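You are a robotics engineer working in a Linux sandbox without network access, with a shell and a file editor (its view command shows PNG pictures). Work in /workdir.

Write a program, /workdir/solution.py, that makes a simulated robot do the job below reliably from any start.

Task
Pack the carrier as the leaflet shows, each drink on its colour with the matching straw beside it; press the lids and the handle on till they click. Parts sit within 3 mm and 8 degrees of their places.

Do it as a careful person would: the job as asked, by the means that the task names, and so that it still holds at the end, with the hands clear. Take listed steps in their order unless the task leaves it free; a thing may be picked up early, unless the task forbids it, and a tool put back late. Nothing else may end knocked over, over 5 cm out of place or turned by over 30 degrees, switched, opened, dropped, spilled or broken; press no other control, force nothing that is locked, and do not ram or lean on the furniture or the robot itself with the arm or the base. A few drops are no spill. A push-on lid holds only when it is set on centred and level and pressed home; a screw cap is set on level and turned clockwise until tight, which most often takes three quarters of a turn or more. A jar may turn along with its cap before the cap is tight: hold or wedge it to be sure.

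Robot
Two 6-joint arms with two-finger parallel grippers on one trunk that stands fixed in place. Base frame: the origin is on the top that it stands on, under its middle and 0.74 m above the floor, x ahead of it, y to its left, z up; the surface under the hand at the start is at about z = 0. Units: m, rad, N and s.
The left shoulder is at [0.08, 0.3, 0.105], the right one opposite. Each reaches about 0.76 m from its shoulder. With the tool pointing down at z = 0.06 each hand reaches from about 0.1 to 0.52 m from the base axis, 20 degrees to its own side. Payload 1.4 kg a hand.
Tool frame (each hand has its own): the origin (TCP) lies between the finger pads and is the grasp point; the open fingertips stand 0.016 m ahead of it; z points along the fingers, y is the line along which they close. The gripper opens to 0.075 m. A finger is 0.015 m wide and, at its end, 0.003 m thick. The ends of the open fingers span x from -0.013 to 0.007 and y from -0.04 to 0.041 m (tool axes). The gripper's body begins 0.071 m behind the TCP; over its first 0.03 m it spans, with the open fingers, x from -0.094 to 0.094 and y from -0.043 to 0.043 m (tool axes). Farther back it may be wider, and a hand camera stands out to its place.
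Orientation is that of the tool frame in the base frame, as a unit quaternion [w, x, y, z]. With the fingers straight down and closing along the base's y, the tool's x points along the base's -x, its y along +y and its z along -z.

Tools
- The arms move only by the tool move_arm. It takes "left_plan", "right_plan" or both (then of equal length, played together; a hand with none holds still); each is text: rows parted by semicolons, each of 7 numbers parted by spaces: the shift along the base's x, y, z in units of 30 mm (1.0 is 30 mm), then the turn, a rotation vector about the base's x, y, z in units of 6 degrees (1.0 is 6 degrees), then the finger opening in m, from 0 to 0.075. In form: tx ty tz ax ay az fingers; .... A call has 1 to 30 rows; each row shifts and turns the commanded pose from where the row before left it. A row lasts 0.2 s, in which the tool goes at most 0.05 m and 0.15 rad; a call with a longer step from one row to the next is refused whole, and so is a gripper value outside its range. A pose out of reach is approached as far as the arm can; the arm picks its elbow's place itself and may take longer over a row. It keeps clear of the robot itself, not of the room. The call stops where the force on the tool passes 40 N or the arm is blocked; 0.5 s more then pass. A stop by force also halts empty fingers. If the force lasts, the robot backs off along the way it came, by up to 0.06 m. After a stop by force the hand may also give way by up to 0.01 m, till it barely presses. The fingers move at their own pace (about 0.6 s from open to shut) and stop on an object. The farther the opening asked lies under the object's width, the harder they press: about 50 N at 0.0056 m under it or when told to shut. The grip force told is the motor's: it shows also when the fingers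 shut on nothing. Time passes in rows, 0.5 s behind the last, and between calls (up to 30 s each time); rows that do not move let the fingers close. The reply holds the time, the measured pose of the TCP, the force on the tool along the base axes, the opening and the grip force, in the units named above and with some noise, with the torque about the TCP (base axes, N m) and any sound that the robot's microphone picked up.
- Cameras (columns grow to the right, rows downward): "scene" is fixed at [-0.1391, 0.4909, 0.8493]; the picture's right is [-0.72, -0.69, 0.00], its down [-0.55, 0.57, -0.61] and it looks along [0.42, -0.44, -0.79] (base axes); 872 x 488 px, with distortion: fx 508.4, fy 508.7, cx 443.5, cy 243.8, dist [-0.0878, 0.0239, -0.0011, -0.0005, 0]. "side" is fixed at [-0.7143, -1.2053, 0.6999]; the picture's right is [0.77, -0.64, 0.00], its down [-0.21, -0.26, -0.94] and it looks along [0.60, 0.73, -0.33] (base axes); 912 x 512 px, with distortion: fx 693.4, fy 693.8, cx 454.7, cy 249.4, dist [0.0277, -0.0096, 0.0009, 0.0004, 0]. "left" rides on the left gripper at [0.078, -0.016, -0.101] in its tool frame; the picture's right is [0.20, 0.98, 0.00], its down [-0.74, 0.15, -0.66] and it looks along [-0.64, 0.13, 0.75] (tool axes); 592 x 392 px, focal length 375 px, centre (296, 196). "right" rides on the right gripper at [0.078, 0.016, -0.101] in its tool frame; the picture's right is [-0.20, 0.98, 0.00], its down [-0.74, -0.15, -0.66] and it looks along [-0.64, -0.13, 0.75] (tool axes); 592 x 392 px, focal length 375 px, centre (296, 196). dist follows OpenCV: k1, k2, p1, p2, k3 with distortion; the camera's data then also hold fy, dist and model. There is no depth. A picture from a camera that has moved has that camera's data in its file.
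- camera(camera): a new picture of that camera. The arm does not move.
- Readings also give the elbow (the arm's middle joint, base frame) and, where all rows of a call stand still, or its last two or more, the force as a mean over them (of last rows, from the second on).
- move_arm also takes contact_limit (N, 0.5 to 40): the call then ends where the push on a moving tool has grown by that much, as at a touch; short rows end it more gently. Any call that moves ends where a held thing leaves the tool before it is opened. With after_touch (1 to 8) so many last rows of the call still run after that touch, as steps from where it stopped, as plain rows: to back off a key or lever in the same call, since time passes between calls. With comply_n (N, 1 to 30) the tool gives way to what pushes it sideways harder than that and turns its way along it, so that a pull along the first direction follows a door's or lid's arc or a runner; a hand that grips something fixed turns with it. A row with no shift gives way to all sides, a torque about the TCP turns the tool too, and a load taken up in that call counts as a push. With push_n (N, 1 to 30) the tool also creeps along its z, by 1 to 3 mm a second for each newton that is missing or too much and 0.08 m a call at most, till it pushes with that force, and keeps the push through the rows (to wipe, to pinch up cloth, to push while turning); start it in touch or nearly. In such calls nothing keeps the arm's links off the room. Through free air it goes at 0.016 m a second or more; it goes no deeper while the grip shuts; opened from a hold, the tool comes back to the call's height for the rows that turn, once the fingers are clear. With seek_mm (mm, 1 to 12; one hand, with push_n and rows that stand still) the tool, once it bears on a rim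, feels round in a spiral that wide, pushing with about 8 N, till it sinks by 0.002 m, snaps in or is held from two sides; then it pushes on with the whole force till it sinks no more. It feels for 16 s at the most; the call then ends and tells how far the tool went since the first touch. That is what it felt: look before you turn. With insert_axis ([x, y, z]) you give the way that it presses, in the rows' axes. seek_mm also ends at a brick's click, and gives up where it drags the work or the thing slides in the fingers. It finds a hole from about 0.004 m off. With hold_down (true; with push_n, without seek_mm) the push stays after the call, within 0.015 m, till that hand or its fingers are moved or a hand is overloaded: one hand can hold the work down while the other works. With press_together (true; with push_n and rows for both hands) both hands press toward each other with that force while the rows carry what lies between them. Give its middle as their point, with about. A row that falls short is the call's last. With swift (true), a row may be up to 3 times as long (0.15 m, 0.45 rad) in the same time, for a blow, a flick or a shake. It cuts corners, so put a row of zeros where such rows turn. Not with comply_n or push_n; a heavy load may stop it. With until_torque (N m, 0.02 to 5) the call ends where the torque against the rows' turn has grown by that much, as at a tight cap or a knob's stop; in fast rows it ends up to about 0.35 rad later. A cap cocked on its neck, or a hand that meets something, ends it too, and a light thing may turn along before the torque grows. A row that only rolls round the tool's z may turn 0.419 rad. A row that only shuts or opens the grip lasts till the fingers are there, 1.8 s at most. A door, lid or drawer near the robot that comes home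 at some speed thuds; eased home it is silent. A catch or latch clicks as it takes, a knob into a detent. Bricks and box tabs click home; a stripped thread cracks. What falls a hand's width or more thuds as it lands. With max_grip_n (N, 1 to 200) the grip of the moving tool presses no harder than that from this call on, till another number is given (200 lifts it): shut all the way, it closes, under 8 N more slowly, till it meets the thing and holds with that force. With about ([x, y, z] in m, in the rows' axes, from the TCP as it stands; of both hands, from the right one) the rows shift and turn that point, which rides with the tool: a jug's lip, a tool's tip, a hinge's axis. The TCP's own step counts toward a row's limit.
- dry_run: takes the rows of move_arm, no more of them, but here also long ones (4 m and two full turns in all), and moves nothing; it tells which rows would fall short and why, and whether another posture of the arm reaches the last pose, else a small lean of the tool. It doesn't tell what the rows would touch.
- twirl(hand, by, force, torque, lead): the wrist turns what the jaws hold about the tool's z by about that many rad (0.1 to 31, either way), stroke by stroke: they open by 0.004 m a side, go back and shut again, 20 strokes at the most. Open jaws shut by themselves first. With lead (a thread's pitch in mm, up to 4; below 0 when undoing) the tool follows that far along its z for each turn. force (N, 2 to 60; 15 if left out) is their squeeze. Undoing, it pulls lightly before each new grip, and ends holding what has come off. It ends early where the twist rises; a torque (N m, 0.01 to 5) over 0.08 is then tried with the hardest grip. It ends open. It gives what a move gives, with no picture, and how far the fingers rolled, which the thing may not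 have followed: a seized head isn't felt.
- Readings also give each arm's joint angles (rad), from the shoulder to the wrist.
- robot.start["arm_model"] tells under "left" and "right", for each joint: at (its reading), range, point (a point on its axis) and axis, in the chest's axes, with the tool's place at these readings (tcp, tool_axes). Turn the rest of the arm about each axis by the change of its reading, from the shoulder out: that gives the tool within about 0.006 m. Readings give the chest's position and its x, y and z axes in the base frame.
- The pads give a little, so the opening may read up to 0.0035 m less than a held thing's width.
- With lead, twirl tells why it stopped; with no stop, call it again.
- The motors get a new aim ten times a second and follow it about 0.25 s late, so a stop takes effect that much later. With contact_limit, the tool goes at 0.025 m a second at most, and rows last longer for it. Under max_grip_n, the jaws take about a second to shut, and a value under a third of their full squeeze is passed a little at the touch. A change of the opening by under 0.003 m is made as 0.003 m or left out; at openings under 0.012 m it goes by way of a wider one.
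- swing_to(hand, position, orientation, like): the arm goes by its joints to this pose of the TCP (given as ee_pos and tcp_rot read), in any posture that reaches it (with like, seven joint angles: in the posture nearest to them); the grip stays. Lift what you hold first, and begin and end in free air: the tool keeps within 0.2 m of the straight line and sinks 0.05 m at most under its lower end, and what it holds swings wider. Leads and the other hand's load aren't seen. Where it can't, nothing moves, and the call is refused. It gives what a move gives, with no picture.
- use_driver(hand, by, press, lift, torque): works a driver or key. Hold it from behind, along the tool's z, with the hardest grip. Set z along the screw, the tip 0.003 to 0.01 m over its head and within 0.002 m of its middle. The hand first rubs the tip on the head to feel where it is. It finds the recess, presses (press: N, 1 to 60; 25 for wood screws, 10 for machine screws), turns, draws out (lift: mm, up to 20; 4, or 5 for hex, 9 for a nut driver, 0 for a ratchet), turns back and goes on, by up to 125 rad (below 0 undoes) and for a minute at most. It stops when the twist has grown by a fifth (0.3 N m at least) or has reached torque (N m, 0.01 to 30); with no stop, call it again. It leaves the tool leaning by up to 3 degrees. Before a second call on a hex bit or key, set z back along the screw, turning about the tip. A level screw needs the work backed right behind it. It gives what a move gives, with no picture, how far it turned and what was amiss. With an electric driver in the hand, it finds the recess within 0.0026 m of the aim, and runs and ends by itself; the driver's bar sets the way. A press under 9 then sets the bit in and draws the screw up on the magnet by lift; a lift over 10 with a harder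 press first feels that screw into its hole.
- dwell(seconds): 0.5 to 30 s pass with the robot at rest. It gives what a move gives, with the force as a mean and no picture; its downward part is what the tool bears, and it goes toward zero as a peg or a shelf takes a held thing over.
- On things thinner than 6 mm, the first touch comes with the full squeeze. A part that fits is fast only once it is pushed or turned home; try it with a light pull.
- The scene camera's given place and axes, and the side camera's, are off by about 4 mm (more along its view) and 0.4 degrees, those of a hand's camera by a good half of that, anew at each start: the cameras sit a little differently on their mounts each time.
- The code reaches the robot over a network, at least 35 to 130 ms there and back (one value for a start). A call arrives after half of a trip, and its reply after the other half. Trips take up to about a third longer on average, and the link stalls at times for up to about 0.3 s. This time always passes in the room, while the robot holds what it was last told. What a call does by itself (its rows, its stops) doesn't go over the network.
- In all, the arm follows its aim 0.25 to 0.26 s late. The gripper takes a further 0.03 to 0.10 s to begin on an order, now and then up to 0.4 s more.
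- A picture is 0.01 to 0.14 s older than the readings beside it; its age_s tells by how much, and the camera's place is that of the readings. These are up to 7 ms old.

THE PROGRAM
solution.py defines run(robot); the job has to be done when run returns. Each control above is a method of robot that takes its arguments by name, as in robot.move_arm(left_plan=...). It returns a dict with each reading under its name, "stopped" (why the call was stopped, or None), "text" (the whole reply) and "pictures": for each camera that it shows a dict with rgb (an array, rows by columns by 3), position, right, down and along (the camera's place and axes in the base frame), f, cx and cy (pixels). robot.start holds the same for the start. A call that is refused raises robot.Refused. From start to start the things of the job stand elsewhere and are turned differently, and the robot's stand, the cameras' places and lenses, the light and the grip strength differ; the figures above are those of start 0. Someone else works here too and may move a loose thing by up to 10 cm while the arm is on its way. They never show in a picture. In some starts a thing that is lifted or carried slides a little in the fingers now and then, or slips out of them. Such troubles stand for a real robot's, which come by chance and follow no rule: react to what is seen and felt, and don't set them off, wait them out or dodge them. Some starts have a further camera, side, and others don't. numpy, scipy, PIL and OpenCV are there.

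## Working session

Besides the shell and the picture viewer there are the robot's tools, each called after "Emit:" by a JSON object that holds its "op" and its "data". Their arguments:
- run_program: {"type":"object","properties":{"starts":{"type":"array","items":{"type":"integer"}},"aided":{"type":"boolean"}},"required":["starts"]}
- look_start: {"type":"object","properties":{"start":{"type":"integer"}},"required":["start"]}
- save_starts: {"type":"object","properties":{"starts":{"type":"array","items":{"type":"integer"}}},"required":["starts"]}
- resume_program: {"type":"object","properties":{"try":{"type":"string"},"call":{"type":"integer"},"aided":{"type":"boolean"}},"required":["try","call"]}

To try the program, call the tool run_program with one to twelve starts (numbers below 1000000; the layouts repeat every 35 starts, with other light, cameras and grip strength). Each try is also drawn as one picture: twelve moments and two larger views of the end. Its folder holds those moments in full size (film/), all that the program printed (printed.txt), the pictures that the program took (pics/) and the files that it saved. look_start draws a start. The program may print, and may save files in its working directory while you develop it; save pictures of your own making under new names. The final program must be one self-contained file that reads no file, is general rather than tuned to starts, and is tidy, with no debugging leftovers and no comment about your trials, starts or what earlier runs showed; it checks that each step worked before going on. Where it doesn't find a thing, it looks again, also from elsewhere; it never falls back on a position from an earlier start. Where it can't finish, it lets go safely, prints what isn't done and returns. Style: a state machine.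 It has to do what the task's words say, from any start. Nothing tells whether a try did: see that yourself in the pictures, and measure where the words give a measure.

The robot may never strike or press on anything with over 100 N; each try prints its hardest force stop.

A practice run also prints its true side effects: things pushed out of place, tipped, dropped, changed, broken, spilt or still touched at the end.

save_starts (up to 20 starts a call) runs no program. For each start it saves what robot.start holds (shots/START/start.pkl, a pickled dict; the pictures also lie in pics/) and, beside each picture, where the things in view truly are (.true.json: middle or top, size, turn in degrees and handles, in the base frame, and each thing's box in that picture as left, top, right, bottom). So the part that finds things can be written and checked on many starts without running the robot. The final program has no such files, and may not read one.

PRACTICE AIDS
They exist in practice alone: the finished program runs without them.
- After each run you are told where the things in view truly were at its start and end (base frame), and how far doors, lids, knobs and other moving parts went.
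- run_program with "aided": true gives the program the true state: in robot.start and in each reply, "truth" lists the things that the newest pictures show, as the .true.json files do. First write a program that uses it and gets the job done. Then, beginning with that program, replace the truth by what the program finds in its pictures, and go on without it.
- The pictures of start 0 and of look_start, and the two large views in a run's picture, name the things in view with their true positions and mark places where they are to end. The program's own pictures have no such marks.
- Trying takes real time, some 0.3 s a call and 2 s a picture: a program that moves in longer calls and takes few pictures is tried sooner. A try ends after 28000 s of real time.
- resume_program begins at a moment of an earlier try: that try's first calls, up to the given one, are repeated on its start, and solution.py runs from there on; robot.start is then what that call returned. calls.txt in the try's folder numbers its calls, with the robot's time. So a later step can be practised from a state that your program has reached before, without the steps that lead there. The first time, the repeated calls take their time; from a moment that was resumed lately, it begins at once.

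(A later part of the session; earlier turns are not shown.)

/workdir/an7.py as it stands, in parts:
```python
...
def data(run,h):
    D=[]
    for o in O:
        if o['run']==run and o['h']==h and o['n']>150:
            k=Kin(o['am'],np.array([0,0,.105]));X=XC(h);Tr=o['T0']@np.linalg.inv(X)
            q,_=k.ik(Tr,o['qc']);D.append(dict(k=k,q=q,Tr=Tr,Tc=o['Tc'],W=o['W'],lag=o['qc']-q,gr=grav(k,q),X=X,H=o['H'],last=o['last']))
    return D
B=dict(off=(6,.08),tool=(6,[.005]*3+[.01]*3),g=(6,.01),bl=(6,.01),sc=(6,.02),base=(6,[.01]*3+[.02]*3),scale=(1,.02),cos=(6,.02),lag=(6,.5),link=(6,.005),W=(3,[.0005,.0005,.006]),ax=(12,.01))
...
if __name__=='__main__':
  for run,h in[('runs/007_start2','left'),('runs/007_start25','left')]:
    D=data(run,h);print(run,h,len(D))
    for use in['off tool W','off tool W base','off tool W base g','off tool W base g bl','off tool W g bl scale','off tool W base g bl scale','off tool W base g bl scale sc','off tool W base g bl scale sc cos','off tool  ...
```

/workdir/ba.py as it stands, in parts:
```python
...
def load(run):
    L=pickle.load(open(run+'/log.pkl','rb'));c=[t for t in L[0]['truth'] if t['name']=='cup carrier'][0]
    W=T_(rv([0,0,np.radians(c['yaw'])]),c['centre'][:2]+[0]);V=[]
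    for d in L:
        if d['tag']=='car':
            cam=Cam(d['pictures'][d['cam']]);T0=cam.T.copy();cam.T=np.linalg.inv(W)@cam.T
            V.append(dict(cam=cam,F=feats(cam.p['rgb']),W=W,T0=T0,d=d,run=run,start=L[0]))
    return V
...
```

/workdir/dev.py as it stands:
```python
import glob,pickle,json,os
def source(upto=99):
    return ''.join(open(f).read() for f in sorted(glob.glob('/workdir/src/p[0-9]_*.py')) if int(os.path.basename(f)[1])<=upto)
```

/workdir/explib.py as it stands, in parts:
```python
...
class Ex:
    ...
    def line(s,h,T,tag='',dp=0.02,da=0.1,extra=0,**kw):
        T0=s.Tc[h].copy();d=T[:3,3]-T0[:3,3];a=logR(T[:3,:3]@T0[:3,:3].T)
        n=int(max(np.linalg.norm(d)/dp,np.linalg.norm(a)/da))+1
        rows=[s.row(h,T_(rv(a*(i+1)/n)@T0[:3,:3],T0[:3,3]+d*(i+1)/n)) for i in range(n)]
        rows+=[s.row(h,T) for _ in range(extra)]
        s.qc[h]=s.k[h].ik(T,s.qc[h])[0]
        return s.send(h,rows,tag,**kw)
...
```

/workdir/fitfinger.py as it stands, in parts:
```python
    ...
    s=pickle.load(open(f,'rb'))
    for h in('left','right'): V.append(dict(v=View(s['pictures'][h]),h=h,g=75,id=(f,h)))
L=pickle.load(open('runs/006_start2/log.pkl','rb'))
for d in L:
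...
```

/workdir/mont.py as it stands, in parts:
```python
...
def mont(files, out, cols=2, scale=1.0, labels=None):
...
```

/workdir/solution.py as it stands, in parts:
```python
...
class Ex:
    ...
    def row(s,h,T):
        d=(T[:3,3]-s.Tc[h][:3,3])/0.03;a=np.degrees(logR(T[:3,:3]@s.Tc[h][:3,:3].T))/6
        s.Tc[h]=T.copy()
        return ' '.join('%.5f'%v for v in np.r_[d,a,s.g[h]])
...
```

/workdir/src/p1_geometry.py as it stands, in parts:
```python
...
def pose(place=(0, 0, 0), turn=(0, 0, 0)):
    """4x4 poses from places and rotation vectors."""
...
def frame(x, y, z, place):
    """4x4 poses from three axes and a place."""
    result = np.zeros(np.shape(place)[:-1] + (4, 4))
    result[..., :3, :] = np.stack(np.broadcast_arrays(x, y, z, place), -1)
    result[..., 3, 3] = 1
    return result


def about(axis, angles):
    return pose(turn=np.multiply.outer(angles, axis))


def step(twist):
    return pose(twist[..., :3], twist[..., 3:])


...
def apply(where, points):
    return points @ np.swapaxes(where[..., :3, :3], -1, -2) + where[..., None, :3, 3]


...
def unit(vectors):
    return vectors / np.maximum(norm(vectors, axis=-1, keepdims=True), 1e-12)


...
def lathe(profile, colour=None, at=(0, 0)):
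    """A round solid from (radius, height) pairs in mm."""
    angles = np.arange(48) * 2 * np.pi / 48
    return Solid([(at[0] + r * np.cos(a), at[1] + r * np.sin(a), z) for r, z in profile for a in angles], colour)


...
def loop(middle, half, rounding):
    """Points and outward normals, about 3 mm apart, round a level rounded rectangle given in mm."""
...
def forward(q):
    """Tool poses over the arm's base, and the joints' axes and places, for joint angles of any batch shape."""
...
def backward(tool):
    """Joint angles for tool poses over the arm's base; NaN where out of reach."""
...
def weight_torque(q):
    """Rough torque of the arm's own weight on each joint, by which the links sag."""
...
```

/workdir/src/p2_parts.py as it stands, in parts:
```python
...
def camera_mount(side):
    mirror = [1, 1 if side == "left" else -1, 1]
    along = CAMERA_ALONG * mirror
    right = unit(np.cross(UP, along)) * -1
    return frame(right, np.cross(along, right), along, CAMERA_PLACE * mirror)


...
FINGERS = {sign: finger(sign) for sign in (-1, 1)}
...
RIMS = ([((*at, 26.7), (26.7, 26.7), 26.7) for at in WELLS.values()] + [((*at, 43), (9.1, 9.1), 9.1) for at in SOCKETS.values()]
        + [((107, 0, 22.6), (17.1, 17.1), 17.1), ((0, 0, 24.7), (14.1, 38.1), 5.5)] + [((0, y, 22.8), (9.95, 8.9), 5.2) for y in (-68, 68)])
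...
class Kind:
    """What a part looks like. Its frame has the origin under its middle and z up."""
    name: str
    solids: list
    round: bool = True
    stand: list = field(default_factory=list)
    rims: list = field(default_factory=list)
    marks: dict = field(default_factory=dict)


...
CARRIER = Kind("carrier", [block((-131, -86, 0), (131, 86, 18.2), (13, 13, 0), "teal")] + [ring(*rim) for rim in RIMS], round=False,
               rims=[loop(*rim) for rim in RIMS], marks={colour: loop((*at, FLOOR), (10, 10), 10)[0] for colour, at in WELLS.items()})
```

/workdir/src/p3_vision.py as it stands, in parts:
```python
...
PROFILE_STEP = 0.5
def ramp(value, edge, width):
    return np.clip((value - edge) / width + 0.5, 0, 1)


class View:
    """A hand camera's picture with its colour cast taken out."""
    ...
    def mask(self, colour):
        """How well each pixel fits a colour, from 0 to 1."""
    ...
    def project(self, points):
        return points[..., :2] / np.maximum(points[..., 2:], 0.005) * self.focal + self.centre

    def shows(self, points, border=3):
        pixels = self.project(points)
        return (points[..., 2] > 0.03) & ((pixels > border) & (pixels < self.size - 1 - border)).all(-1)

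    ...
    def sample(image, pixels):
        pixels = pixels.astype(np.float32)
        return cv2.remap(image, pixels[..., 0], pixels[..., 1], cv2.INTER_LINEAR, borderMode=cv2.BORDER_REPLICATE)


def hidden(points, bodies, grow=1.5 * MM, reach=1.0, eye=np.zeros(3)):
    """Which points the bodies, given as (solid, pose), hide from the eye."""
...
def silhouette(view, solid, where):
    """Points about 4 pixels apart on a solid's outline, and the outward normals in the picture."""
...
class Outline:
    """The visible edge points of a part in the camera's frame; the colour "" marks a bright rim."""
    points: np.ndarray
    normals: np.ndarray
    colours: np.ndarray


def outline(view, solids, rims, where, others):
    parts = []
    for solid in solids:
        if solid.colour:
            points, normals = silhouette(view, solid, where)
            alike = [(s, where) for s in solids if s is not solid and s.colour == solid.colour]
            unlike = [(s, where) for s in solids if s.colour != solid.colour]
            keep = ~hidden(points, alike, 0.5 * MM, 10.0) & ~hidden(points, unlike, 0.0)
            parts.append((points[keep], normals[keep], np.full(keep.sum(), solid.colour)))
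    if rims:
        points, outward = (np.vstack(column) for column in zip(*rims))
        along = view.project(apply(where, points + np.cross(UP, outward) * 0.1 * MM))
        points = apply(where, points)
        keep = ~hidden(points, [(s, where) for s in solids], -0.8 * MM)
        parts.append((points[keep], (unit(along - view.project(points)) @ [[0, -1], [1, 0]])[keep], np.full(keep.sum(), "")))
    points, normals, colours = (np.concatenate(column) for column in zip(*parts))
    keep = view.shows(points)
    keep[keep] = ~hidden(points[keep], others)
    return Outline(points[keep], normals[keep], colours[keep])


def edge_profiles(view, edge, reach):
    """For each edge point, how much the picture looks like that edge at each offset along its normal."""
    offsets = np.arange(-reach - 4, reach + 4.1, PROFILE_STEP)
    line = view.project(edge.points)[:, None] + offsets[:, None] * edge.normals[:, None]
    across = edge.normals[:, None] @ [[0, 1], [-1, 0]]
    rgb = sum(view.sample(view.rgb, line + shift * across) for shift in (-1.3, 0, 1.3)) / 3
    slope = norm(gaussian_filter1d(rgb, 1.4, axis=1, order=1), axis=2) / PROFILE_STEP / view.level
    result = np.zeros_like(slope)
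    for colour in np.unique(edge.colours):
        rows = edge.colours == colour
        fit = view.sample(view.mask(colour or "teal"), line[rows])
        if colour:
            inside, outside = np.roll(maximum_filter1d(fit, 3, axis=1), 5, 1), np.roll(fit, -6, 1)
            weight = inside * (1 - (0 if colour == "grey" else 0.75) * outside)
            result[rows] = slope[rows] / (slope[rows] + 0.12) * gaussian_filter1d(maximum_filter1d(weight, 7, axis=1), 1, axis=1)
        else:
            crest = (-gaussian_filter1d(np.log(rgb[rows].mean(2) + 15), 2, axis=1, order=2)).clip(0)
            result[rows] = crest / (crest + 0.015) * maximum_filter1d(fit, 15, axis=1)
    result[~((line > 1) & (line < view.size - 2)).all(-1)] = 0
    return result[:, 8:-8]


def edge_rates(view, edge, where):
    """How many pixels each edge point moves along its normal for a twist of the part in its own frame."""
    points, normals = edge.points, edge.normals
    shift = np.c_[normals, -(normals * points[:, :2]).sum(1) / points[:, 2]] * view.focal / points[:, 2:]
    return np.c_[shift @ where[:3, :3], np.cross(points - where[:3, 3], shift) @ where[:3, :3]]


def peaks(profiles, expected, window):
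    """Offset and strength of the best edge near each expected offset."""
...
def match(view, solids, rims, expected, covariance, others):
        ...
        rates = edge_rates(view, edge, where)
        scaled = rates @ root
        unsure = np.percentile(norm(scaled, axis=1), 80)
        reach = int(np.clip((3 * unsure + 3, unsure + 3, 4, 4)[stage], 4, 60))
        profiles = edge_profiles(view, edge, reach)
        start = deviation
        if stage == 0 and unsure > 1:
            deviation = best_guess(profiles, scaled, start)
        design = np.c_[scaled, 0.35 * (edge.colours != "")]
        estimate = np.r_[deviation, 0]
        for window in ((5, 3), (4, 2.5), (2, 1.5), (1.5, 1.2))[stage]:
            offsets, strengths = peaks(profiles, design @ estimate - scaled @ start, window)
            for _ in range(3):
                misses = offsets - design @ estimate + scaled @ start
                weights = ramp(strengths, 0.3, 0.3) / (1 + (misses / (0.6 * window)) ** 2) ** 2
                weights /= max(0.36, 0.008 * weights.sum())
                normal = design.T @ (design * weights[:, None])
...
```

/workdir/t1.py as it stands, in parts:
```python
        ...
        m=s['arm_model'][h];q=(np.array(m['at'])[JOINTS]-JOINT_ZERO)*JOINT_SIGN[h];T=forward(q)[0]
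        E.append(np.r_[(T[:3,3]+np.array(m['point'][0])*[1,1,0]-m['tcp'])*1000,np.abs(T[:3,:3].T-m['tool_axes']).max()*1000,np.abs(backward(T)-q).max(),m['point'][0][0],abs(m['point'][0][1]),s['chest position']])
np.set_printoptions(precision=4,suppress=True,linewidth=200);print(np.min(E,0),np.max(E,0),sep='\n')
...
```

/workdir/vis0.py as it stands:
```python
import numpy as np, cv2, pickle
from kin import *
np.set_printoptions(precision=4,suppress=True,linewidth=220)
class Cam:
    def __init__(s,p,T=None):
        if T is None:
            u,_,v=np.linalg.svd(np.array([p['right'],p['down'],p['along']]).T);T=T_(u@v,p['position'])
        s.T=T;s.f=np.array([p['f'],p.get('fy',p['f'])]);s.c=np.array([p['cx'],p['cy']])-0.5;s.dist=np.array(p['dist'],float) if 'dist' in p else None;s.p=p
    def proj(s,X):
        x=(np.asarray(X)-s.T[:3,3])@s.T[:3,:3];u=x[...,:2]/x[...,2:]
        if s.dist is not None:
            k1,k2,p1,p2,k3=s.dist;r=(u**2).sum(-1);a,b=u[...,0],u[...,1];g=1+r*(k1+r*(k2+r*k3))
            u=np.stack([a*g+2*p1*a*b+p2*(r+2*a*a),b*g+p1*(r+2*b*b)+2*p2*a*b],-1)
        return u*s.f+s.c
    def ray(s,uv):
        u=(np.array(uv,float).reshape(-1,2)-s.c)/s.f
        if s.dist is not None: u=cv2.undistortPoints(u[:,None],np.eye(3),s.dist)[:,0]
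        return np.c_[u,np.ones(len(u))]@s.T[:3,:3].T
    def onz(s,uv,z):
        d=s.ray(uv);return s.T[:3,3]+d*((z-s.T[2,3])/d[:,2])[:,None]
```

View /workdir/view/m1.png

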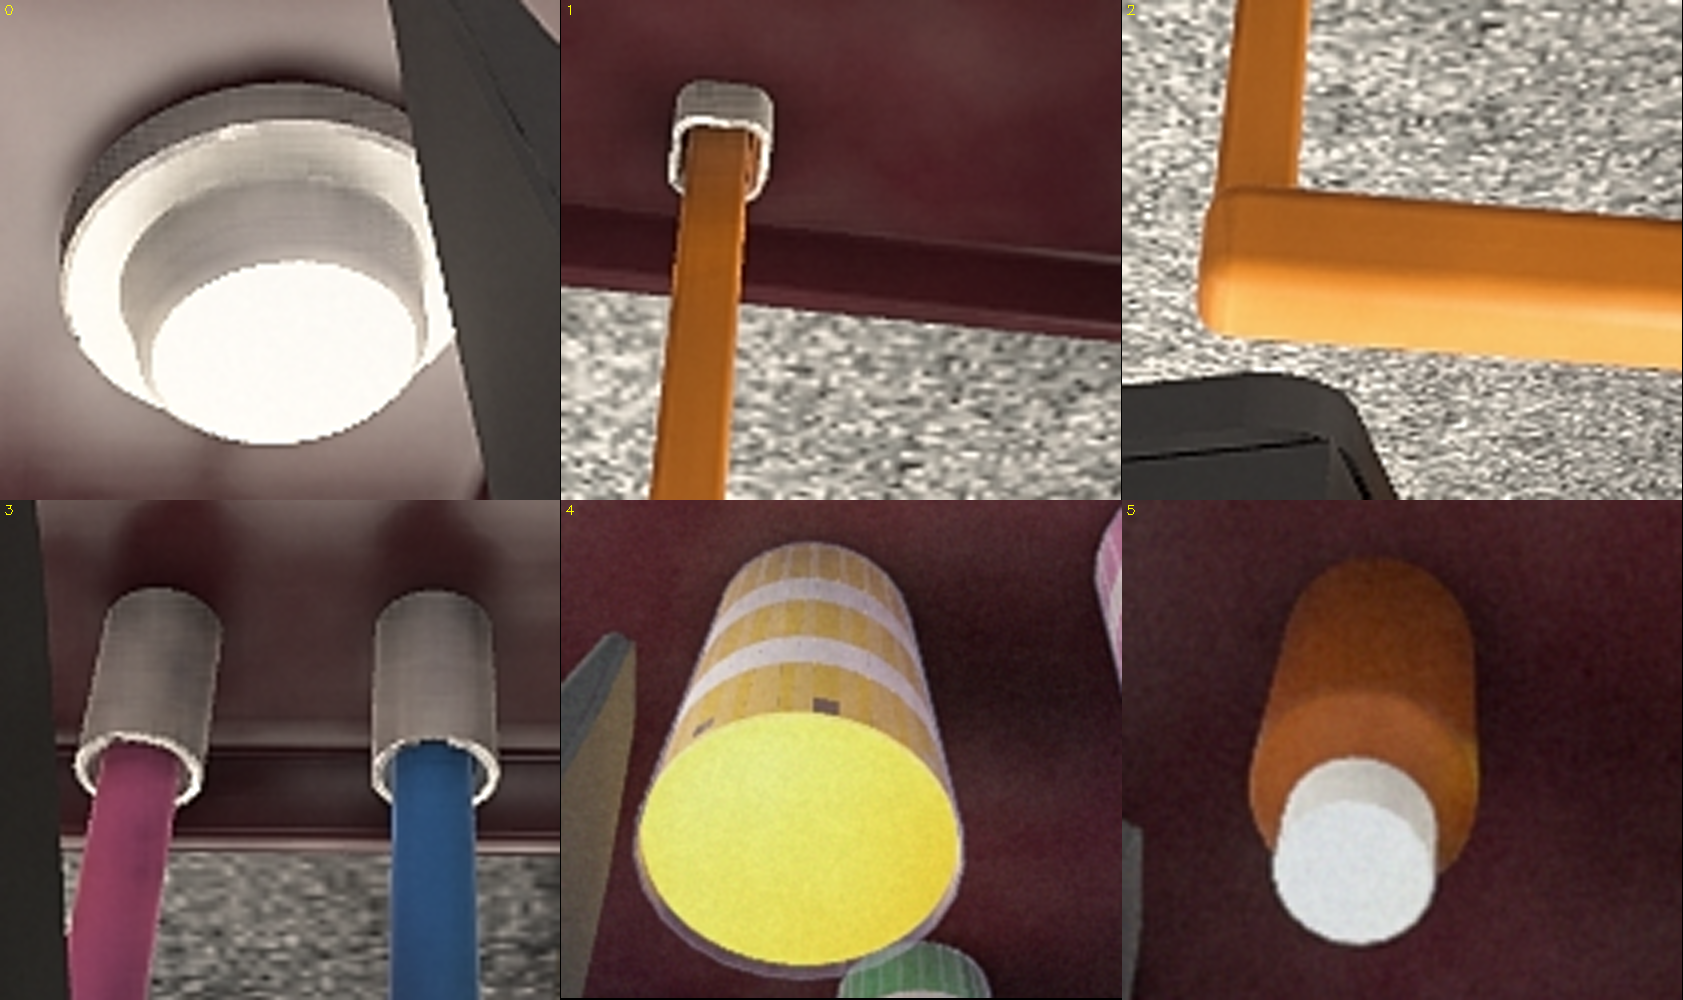

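```bash
cd /workdir && sed -i 's/^FINGER_CUTS = .*/FINGER_CUTS = [(14.9, 6.4, -4.2, 0, 2.8), (2.2, 7.5, -15.9, 0, 2.9), (-12.7, 6.9, -29.2, 0.8, 7.4), (-55.1, 6.8, -66.2, 3.2, 25.2),\n               (-71, 7.5, -66, 3.2, 24.8)]/' src/p2_parts.py && python - <<'EOF'
import re
s=open('src/p3_vision.py').read()
s=s.replace('''    """The visible edge points of a part in the camera's frame; the colour "" marks a bright rim."""''','''    """A part's visible edge points in the camera's frame, each with the colour inside it, or "rim" or "lit face"."""''')
s=s.replace('''    if rims:
        points, outward = (np.vstack(column) for column in zip(*rims))
        along = view.project(apply(where, points + np.cross(UP, outward) * 0.1 * MM))
        points = apply(where, points)
        keep = ~hidden(points, [(s, where) for s in solids], -0.8 * MM)
        parts.append((points[keep], (unit(along - view.project(points)) @ [[0, -1], [1, 0]])[keep], np.full(keep.sum(), "")))
''','''    for look, (points, outward) in rims.items():
        along = view.project(apply(where, points + np.cross(outward, UP) * 0.1 * MM))
        points = apply(where, points)
        keep = ~hidden(points, [(s, where) for s in solids], -0.8 * MM) & (points @ where[:3, 2] < -0.2 * norm(points, axis=1))
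        parts.append((points[keep], (unit(along - view.project(points)) @ [[0, -1], [1, 0]])[keep], np.full(keep.sum(), look)))
''')
s=s.replace('''        fit = view.sample(view.mask(colour or "teal"), line[rows])
        if colour:
            inside, outside = np.roll(maximum_filter1d(fit, 3, axis=1), 5, 1), np.roll(fit, -6, 1)
            weight = inside * (1 - (0 if colour == "grey" else 0.75) * outside)
            result[rows] = slope[rows] / (slope[rows] + 0.12) * gaussian_filter1d(maximum_filter1d(weight, 7, axis=1), 1, axis=1)
        else:
            crest = (-gaussian_filter1d(np.log(rgb[rows].mean(2) + 15), 2, axis=1, order=2)).clip(0)
            result[rows] = crest / (crest + 0.015) * maximum_filter1d(fit, 15, axis=1)
''','''        if colour == "rim":
            crest = (-gaussian_filter1d(np.log(rgb[rows].mean(2) + 15), 2, axis=1, order=2)).clip(0)
            result[rows] = crest / (crest + 0.015) * maximum_filter1d(view.sample(view.mask("teal"), line[rows]), 15, axis=1)
        elif colour == "lit face":
            fall = (-gaussian_filter1d(rgb[rows].mean(2), 1.4, axis=1, order=1)).clip(0) / PROFILE_STEP / view.level
            result[rows] = fall / (fall + 0.05) * ramp(np.roll(rgb[rows].max(2), 4, 1) / view.level, 1.15, 0.3)
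        else:
            fit = view.sample(view.mask(colour), line[rows])
            inside, outside = np.roll(maximum_filter1d(fit, 3, axis=1), 5, 1), np.roll(fit, -6, 1)
            weight = inside * (1 - (0 if colour == "grey" else 0.75) * outside)
            result[rows] = slope[rows] / (slope[rows] + 0.12) * gaussian_filter1d(maximum_filter1d(weight, 7, axis=1), 1, axis=1)
''')
s=s.replace('(edge.colours != "")','(edge.colours != "rim")')
open('src/p3_vision.py','w').write(s)
s=open('src/p2_parts.py').read()
s=s.replace("rims: list = field(default_factory=list)","rims: dict = field(default_factory=dict)")
s=s.replace("rims=[loop(*rim) for rim in RIMS], marks","rims={\"rim\": [np.vstack(column) for column in zip(*(loop(*rim) for rim in RIMS))]},\n               marks")
open('src/p2_parts.py','w').write(s)
EOF
cat > fitshape.py <<'EOF'
from dev import *
exec(source(3));from mont import mont
import an7
np.set_printoptions(precision=2,suppress=True,linewidth=200)
L=pickle.load(open('runs/006_start2/log.pkl','rb'));TH=json.load(open('shots/2/pics/000_scene.true.json'))['things']
G=dict(c0=21.5,c1=26,cz0=1,cz1=82,lr=30,lz=8,k0=20,k1=18.5,kz=22,sr=6,sz=150,br=14,bz=50,bn=9,bz2=59,cr=9,pr=4,px=11,py=35,pz=70,hx=9,hy=75,hz0=126,hz=142,hr=5,gx=7,gy=6,gr=3,gc=68,vr=9.5,vz=31)
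names=list(G);g=np.array(list(G.values()),float);g0=g.copy()
class Lite:
    def __init__(s,c,colour=None): s.corners=np.asarray(c,float)*MM;s.colour=colour
_S=Solid
def shapes(g,lite=False):
    global Solid
    Solid=Lite if lite else _S
    p=type('P',(),dict(zip(names,g)));out=[];k=iter(['pink','green','yellow','blue']);k2=iter(['pink','green','yellow','blue'])
    def blk(lo,hi,r,c=None):
        low, high = np.array(lo, float) + r, np.array(hi, float) - r
        octant = np.unique(unit(np.array([n for n in itertools.product((0, 1, 2), repeat=3) if any(n)], float)), axis=0)
        return Solid(np.vstack([np.where(side, high + octant * r, low - octant * r) for side in itertools.product((0, 1), repeat=3)]),c)
    for t in TH:
        n=t['name'];W=pose(t['centre'][:2]+[.003],[0,0,t['yaw']*DEG]);S=[]
        if 'jelly' in n: c=next(k);S=[lathe([(p.c0,p.cz0),(p.c1,p.cz1)],c),lathe([(p.c1,p.cz1-.01),(p.c1,p.cz1)],'lit face')]
        if 'straw' in n: S=[lathe([(p.sr,0),(p.sr,p.sz)],next(k2)),lathe([(p.vr,0),(p.vr,p.vz)])]
        if 'lid' in n: S=[lathe([(p.lr,p.lz-.01),(p.lr,p.lz)],'white'),lathe([(p.k0,p.lz),(p.k1,p.kz)],'white'),lathe([(p.k1,p.kz-.01),(p.k1,p.kz)],'lit face')]
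        if 'bottle' in n: S=[lathe([(p.br,0),(p.br,p.bz),(p.bn,p.bz2)],'brown'),lathe([(p.cr,p.bz2),(p.cr,72)],'white')]
        if 'pack' in n: S=[blk((-p.px,-p.py,0),(p.px,p.py,p.pz),p.pr,'blue')]
        if 'handle' in n: S=[blk((-p.hx,-p.hy,p.hz0),(p.hx,p.hy,p.hz),p.hr,'orange')]+[blk((-p.gx,y-p.gy,0),(p.gx,y+p.gy,132),np.array([p.gr,p.gr,0]),'orange') for y in(-p.gc,p.gc)]+[blk((-11,y-10,0),(11,y+10,13),0.) for y in(-68,68)]
        if S: out.append((n,W,S))
    Solid=_S;return out
V=[];cal={h:an7.fit(an7.data('runs/007_start2',h),'off tool W base g bl scale'.split(),False)[1] for h in('left','right')}
for i,d in enumerate(L):
    if d['tag'] in('rt','lt') and d['pictures']:
        h=d['cam'];p=d['pictures'][h];b=np.array([.06,.3 if h=='left' else -.3,.105]);X=camera_mount(h);T=frame(p['right'],p['down'],p['along'],p['position'])@inverse(X);T[:3,3]-=b
        q=backward(T);c=cal[h];q=q+c['off']*JOINT_SIGN[h]+c['g']*weight_torque(q);T=pose(b-[0,0,.041])@step(c['base'])@pose([0,0,.041])@forward(q)[0]@step(c['tool'])
        hand=[(s,inverse(X)@inverse(step(c['tool']))@pose([0,sg*.0375,0])) for sg in(-1,1) for s in FINGERS[sg]]
        V.append(dict(v=View(p),C=inverse(T@X),hand=hand,i=i,side=d['tag']))
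for it,win in enumerate([8,6,5,4,3,3,2,2,1.5,1.5]):
    SH=shapes(g);dS=[shapes(g+e*.05,True) for e in np.eye(len(g))];A=np.diag(np.ones(len(g))/9);b=(g0-g)/9;R={}
    for v in V:
        view=v['v'];Js=[];Jp=[];O=[];Wt=[];v['u']=[]
        for a,(n,W,S) in enumerate(SH):
            if (W[1,3]>0)!=(v['side']=='lt'): continue
            T=v['C']@W;oth=v['hand']+[(s,v['C']@W2) for n2,W2,S2 in SH if S2 is not S for s in S2]
            for k,s in enumerate(S):
                if not s.colour: continue
                P,N=silhouette(view,s,T);keep=view.shows(P)&~hidden(P,oth)
                if s.colour!='lit face': keep&=~hidden(P,[(x,T) for x in S if x is not s and x.colour==s.colour],.5*MM,10)&~hidden(P,[(x,T) for x in S if x.colour not in(s.colour,'lit face')],0)
                if keep.sum()<5: continue
                e=Outline(P[keep],N[keep],np.full(keep.sum(),s.colour));off,st=peaks(edge_profiles(view,e,20),np.zeros(keep.sum()),win);w=ramp(st,.3,.3)/(1+(off/(.6*win))**2)**2/4
                sup=lambda c:(view.project(apply(T,c))@e.normals.T).max(0);s0=sup(s.corners)
                Js.append(np.array([(sup(D[a][2][k].corners)-s0)/.05 for D in dS]).T);Jp.append(edge_rates(view,e,v['C']));O.append(off);Wt.append(w);R.setdefault(n+str(k),[]).append((st>.3)&(abs(off)<1.3))
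                v['u']+=list(zip(view.project(e.points),(st>.3)&(abs(off)<1.3)))
        Js,Jp,O,Wt=np.vstack(Js),np.vstack(Jp),np.concatenate(O),np.concatenate(Wt)
        H=inverse(Jp.T@(Jp*Wt[:,None])+np.diag([1/.004**2]*3+[1/.01**2]*3));B=Js.T@(Jp*Wt[:,None]);v['s']=(H,B,Jp.T@(Wt*O))
        A+=Js.T@(Js*Wt[:,None])-B@H@B.T;b+=Js.T@(Wt*O)-B@H@v['s'][2]
    dg=np.linalg.solve(A,b)*(it>1);g=g+dg
    for v in V: H,B,r=v['s'];v['C']=v['C']@step(H@(r-B.T@dg))
print({n:round(float(x),1) for n,x in zip(names,g)});print({k:round(float(np.concatenate(r).mean()),2) for k,r in R.items()})
ims=[]
for v in[V[i] for i in(0,3,6,11,14,15)]:
    im=cv2.resize(v['v'].rgb[...,::-1].clip(0,255).astype(np.uint8),None,fx=1.5,fy=1.5)
    for u,ok in v['u']: cv2.circle(im,tuple(np.round((u+.5)*1.5-.5).astype(int)),1,(0,255,0) if ok else(0,0,255),-1)
    ims.append(im[:480])
mont(ims,'view/m1.png',2)
EOF
time python fitshape.py
```

```text
{'c0': 22.0, 'c1': 26.2, 'cz0': 1.8, 'cz1': 81.4, 'lr': 29.5, 'lz': 9.3, 'k0': 20.0, 'k1': 17.6, 'kz': 23.3, 'sr': 6.0, 'sz': 149.4, 'br': 14.0, 'bz': 50.8, 'bn': 10.5, 'bz2': 59.2, 'cr': 8.9, 'pr': 6.1, 'px': 11.4, 'py': 35.7, 'pz': 70.1, 'hx': 9.4, 'hy': 74.8, 'hz0': 125.5, 'hz': 143.5, 'hr': 5.6, 'gx': 7.1, 'gy': 5.9, 'gr': 2.1, 'gc': 68.0, 'vr': 9.5, 'vz': 31.0}
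{'wide straw0': 0.87, 'drink lid0': 0.92, 'drink lid2': 0.77, 'carrier handle0': 0.78, 'carrier handle1': 0.95, 'carrier handle2': 0.95, 'drink lid1': 1.0, 'jelly drink0': 0.52, 'jelly drink1': 0.84, 'tall ice pack0': 0.93, 'syrup bottle0': 0.83, 'syrup bottle1': 0.83}
real	0m13.564s
user	0m13.326s
sys	0m0.310s
```

View /workdir/view/m1.png

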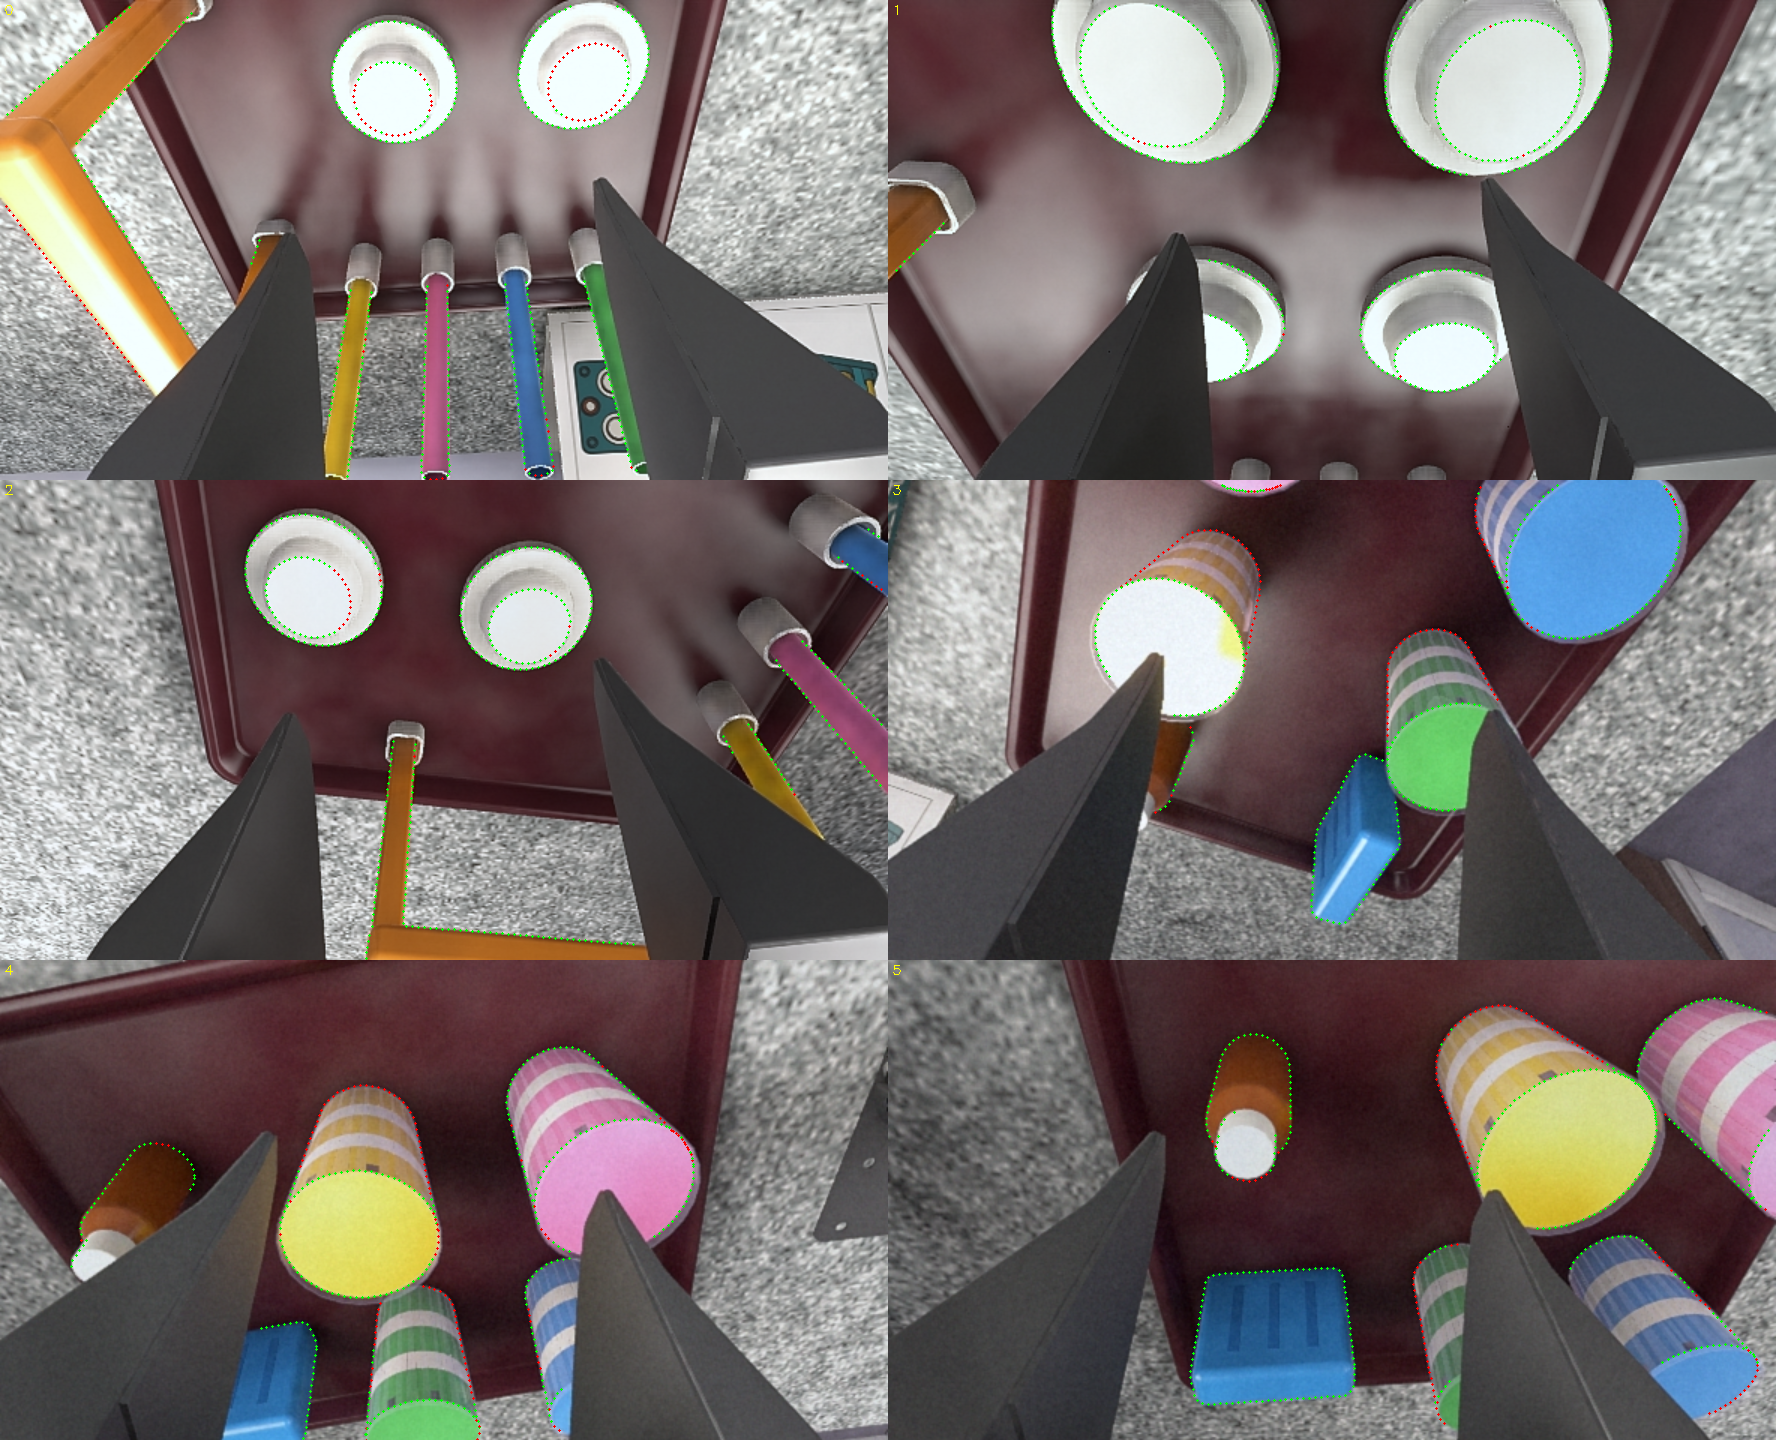

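```bash
cd /workdir
cat > an11.py <<'EOF'
import an7
from an7 import *
DD=[data(r,h) for r,h in[('runs/007_start25','left'),('runs/007_start8','left'),('runs/007_start37','left')]]
for D in DD:
    for a,b in zip(D,D[1:]): b['dir']=np.sign(b['q']-a['q']);
    D[0]['dir']=np.sign(D[0]['lag'])
    for d in D: d['lag0']=d['lag'].copy();d['gr0']=d['gr'].copy()
def go(name,f,g=lambda d:d['gr0']):
    o=[]
    for D in DD:
        for d in D: d['lag']=f(d);d['gr']=g(d)
        R,p=fit(D,'off tool W base g bl scale'.split(),False);o.append(np.sqrt((R**2).mean()))
    print(name,np.round(o,3).tolist(),p['bl']*1000,p['g']*1000)
for x in(.001,.002,.004,.008,.02): go('lag%g'%x,lambda d:d['lag0']*.008/x)
go('dir',lambda d:d['dir'])
for t in(.1,.3,.6): go('gt%g'%t,lambda d:d['lag0']*2,lambda d:np.r_[d['gr0'][:3],np.tanh(d['gr0'][3:]/t)])
EOF
python an11.py
```

```text
lag0.001 [0.413, 0.388, 0.426] [-2.9 -0.9 -0.  -0.4 -1.1 -1.3] [ 0.   0.4 -0.7  7.5  7.2 -8.3]
lag0.002 [0.411, 0.373, 0.426] [-3.  -0.9 -0.  -0.4 -1.  -1.3] [ 0.   0.4 -0.8  7.6  7.2 -8.4]
lag0.004 [0.411, 0.365, 0.426] [-3.5 -0.9 -0.  -0.5 -1.  -1.3] [ 0.   0.4 -0.9  7.5  6.9 -8.3]
lag0.008 [0.414, 0.365, 0.43] [-4.7 -1.  -0.1 -0.5 -1.1 -1.5] [ 0.   0.4 -1.   7.3  6.3 -8.4]
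lag0.02 [0.418, 0.371, 0.436] [-9.6 -1.5 -0.1 -0.7 -1.5 -2.8] [-0.   0.3 -1.   7.3  6.  -8.5]
dir [0.453, 0.381, 0.467] [-2.3 -0.9 -0.1 -0.8 -0.9 -0.9] [-0.   0.4 -0.4  7.   7.  -5.2]
gt0.1 [0.433, 0.388, 0.458] [-3.6 -1.   0.1 -0.8 -1.1 -1. ] [-0.   0.2  1.7  0.7  0.8 -1.4]
gt0.3 [0.426, 0.383, 0.447] [-3.5 -1.   0.1 -0.7 -1.1 -1.1] [-0.   0.3  0.7  2.2  2.  -2.6]
gt0.6 [0.417, 0.374, 0.435] [-3.5 -1.   0.  -0.6 -1.1 -1.2] [-0.   0.4 -0.1  4.6  4.5 -5. ]
```

```bash
cd /workdir/src && cat > p4_arm.py <<'EOF'
# ---------------------------------------------------------------- driving an arm

DEAD_BAND = np.array([0.007, 0.018, 0.017, 0.012, 0.014, 0.010])
ROW_TIME, ROW_SHIFT, ROW_TURN = 0.2, 0.03, 6 * DEG


class Blocked(Exception):
    """A move was stopped or refused."""


class Arm:
    """One arm, steered in the joint angles that it reads. Friction keeps each joint a little behind its aim, so
    the aim leads the goal by `bias` plus or minus `band`, both of which are learnt while creeping."""

    def __init__(self, robot, side):
        self.robot, self.side = robot, side
        model = robot.start["arm_model"][side]
        self.base = np.multiply(model["point"][0], [1, 1, 0]) + robot.start["chest position"]
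        self.limits = np.sort((np.array(model["range"])[JOINTS].T - JOINT_ZERO) * JOINT_SIGN[side], axis=0)
        self.mount = camera_mount(side)
        self.bias, self.band, self.heading = np.zeros(6), 0.9 * DEAD_BAND, np.zeros(6)
        self.jaws, self.heard = OPEN, ""
        self.read(robot.start)
        self.aim = self.q.copy()

    def read(self, reply):
        self.q = (np.array(reply[f"{self.side}_joint angles"])[JOINTS] - JOINT_ZERO) * JOINT_SIGN[self.side]
        tool, axes, places = forward(self.q)
        levers = np.cross(axes, tool[:3, 3] - places).T
        miss = reply[f"{self.side}_ee_pos"] - self.base - tool[:3, 3]
        self.q += levers.T @ np.linalg.solve(levers @ levers.T + 0.01 * np.eye(3), miss)
        self.opening = reply[f"{self.side}_opening"]
        self.force = np.array(reply.get(f"{self.side}_mean force", reply[f"{self.side}_wrist_force"]))

    def shoot(self):
        picture = self.robot.camera(camera=self.side)["pictures"][self.side]
        camera = frame(picture["right"], picture["down"], picture["along"], picture["position"] - self.base)
        q = backward(camera @ inverse(self.mount))
        if np.isfinite(q).all():
            self.q = q
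        return picture

    def send(self, aims, **options):
        """Plays joint aims, one to a row."""
        aims = np.clip(aims, self.limits[0] + 0.004, self.limits[1] - 0.004)
        for first in range(0, len(aims), 30):
            batch = aims[first:first + 30]
            tools = forward(np.vstack([self.aim, batch]))[0]
            shifts = np.diff(tools[:, :3, 3], axis=0) / ROW_SHIFT
            turns = Rotation.from_matrix(tools[1:, :3, :3] @ tools[:-1, :3, :3].swapaxes(1, 2)).as_rotvec() / ROW_TURN
            rows = ";".join(" ".join(f"{number:.5f}" for number in (*row, self.jaws)) for row in np.c_[shifts, turns])
            try:
                reply = self.robot.move_arm(**{f"{self.side}_plan": rows}, **options)
            except self.robot.Refused as refusal:
                raise Blocked(f"the {self.side} arm refused a move: {refusal}") from None
            self.read(reply)
            self.heard += reply["text"]
            self.aim = self.q.copy() if reply["stopped"] else batch[-1]
            if reply["stopped"]:
                raise Blocked(f"the {self.side} arm stopped: {reply['stopped']}")

    def follow(self, path, speed, rest=1):
        """Goes along a path of joint angles, starting and ending gently."""
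        knots = np.vstack([self.q, path])
        fine = np.vstack([np.linspace(a, b, 12, endpoint=False) for a, b in zip(knots, knots[1:])] + [knots[-1]])
        tools = forward(fine)[0]
        lengths = np.max([norm(np.diff(tools[:, :3, 3], axis=0), axis=1), 0.2 * norm(np.diff(tools[:, :3, :3], axis=0), axis=(1, 2)),
                          0.25 * np.abs(np.diff(fine, axis=0)).max(1)], axis=0)
        run = np.r_[0, (lengths + 1e-9).cumsum()]
        count = int(run[-1] / (speed * ROW_TIME)) + 1
        pace = np.convolve(np.ones(count), [1, 1, 1] if count > 2 else [1])
        goals = np.stack([np.interp(pace.cumsum() / pace.sum() * run[-1], run, joint) for joint in fine.T], 1)
        aims, last, lead = [], self.q, self.aim - self.q
        for goal in goals:
            moving = np.abs(goal - last) > 0.0008
            self.heading = np.where(moving, np.sign(goal - last), self.heading)
            lead = np.where(moving, self.bias + self.band * self.heading, lead)
            last = np.where(moving, goal, last)
            aims.append(last + lead)
        self.send(np.array(aims + aims[-1:] * rest))

    def creep(self, change):
        """Tries to turn the joints by a small amount each, and learns from how far they went."""
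        before, way = self.q, np.sign(change)
        self.heading = np.where(way != 0, way, self.heading)
        lead = self.bias + self.band * way
        aim = np.where(way != 0, before + change + lead, self.aim)
        self.send(np.array([aim, aim]))
        surplus = np.where(way != 0, before + change - self.q, 0)
        stuck = (self.q - before) * way < 0.0004
        surplus = np.where(stuck, surplus + 0.0015 * way, surplus).clip(-0.015, 0.015)
        self.bias = (self.bias + 0.75 * surplus).clip(-0.05, 0.05)
        self.band = (self.band + 0.25 * surplus * way).clip(0.5 * DEAD_BAND, 1.6 * DEAD_BAND)

    def set_jaws(self, opening, force=200):
        self.jaws = float(np.clip(opening, 0, OPEN))
        self.send(self.aim[None], max_grip_n=force)


EOF
cd /workdir && cat > e4.py <<'EOF'
import pickle
def run(robot):
    np.set_printoptions(precision=1,suppress=True,linewidth=200)
    a=Arm(robot,'right');log=[]
    _send=a.send
    def send(aims,**k):
        q0=a.q.copy()
        try:_send(aims,**k)
        finally: log.append(dict(tag=tag,q0=q0,aim=np.array(aims)[-1],q=a.q.copy(),F=a.force.copy(),n=len(aims),text=a.heard));a.heard=''
    a.send=send
    def Q(p,lean,daz=0):
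        p=np.array(p)-a.base;az=np.arctan2(p[1],p[0])+daz*DEG
        return backward(pose(p)@about(UP,az)@about(Y_AXIS,np.pi-lean*DEG))
    def settle(g):
        o=[]
        for i in range(5):
            e=g-a.q;o.append('%.1f'%(1000*norm(forward(g)[0][:3,3]-forward(a.q)[0][:3,3])))
            a.creep(np.where(np.abs(e)>[.0008,.0008,.0008,.0015,.0015,.002],e,0))
        print(o,(g-a.q)*1000,a.bias*1000,a.band*1000)
    tag='m';p0=forward(a.q)[0][:3,3]+a.base
    T=forward(a.q)[0];T[:3,3]+=[-.02,0,.03];a.follow([backward(T)],.1)
    a.follow([Q([p0[0],p0[1],.27],30),Q([.3,-.55,.27],30),Q([.3,-.6,.15],10)],.15)
    rng=np.random.default_rng(0)
    for i in range(7):
        p=np.array([rng.uniform(.28,.42),rng.uniform(-.62,-.56),rng.uniform(.08,.13)]);l=rng.uniform(15,35);d=rng.uniform(-30,30)
        tag='m';a.follow([Q(p+[0,0,.04],l,d),Q(p,l,d)],.12);tag='s';settle(Q(p,l,d))
        p+=[rng.normal()*.002,rng.normal()*.002,0];settle(Q(p,l,d))
        tag='d';a.follow([Q(p-[0,0,z],l,d) for z in(.01,.02)],.03);print('   down',(forward(a.q)[0][:3,3]+a.base-p)*1000+[0,0,20],(a.q-Q(p-[0,0,.02],l,d))*1000)
    a.set_jaws(0)
    for p,l,d in(([.3,-.58,0],0,0),([.42,-.58,0],30,0),([.36,-.6,0],25,70)):
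        tag='m';a.follow([Q(np.add(p,[0,0,.1]),l,d),Q(np.add(p,[0,0,.04]),l,d)],.1);print('press',l,d)
        for z in np.arange(.03,-.06,-.008):
            tag='p';a.send(np.array([Q(np.add(p,[0,0,z]),l,d)]*3));print('%.0f'%(z*1000),(forward(a.q)[0][:3,3]+a.base-p)*1000,(a.aim-a.q)*1000,a.force)
            if a.force[2]>25:break
        tag='m';a.follow([Q(np.add(p,[0,0,.1]),l,d)],.1)
    p=np.array([.3,-.58,0]);a.follow([Q(p+[0,0,.05],0)],.1)
    try: tag='x';a.send(np.array([Q(p+[0,0,z],0) for z in np.arange(.04,-.06,-.01)]),contact_limit=10)
    except Blocked as e: print(e)
    print((forward(a.q)[0][:3,3]+a.base-p)*1000,a.force,log[-1]['text'][-400:])
    for dz in(.03,.06):
        T=forward(a.aim)[0];T[2,3]+=dz/2;a.send(np.array([backward(T)]*3));print((forward(a.q)[0][:3,3]+a.base-p)*1000,(a.aim-a.q)*1000,a.force)
    pickle.dump(log,open('log.pkl','wb'))
EOF
cat > mk.py <<'EOF'
import sys
from dev import source
open('/workdir/solution.py','w').write(source(int(sys.argv[1]))+''.join(open(f).read() for f in sys.argv[2:]))
EOF
python mk.py 4 e4.py && python -c "import solution"
```

```text
(no output)
```

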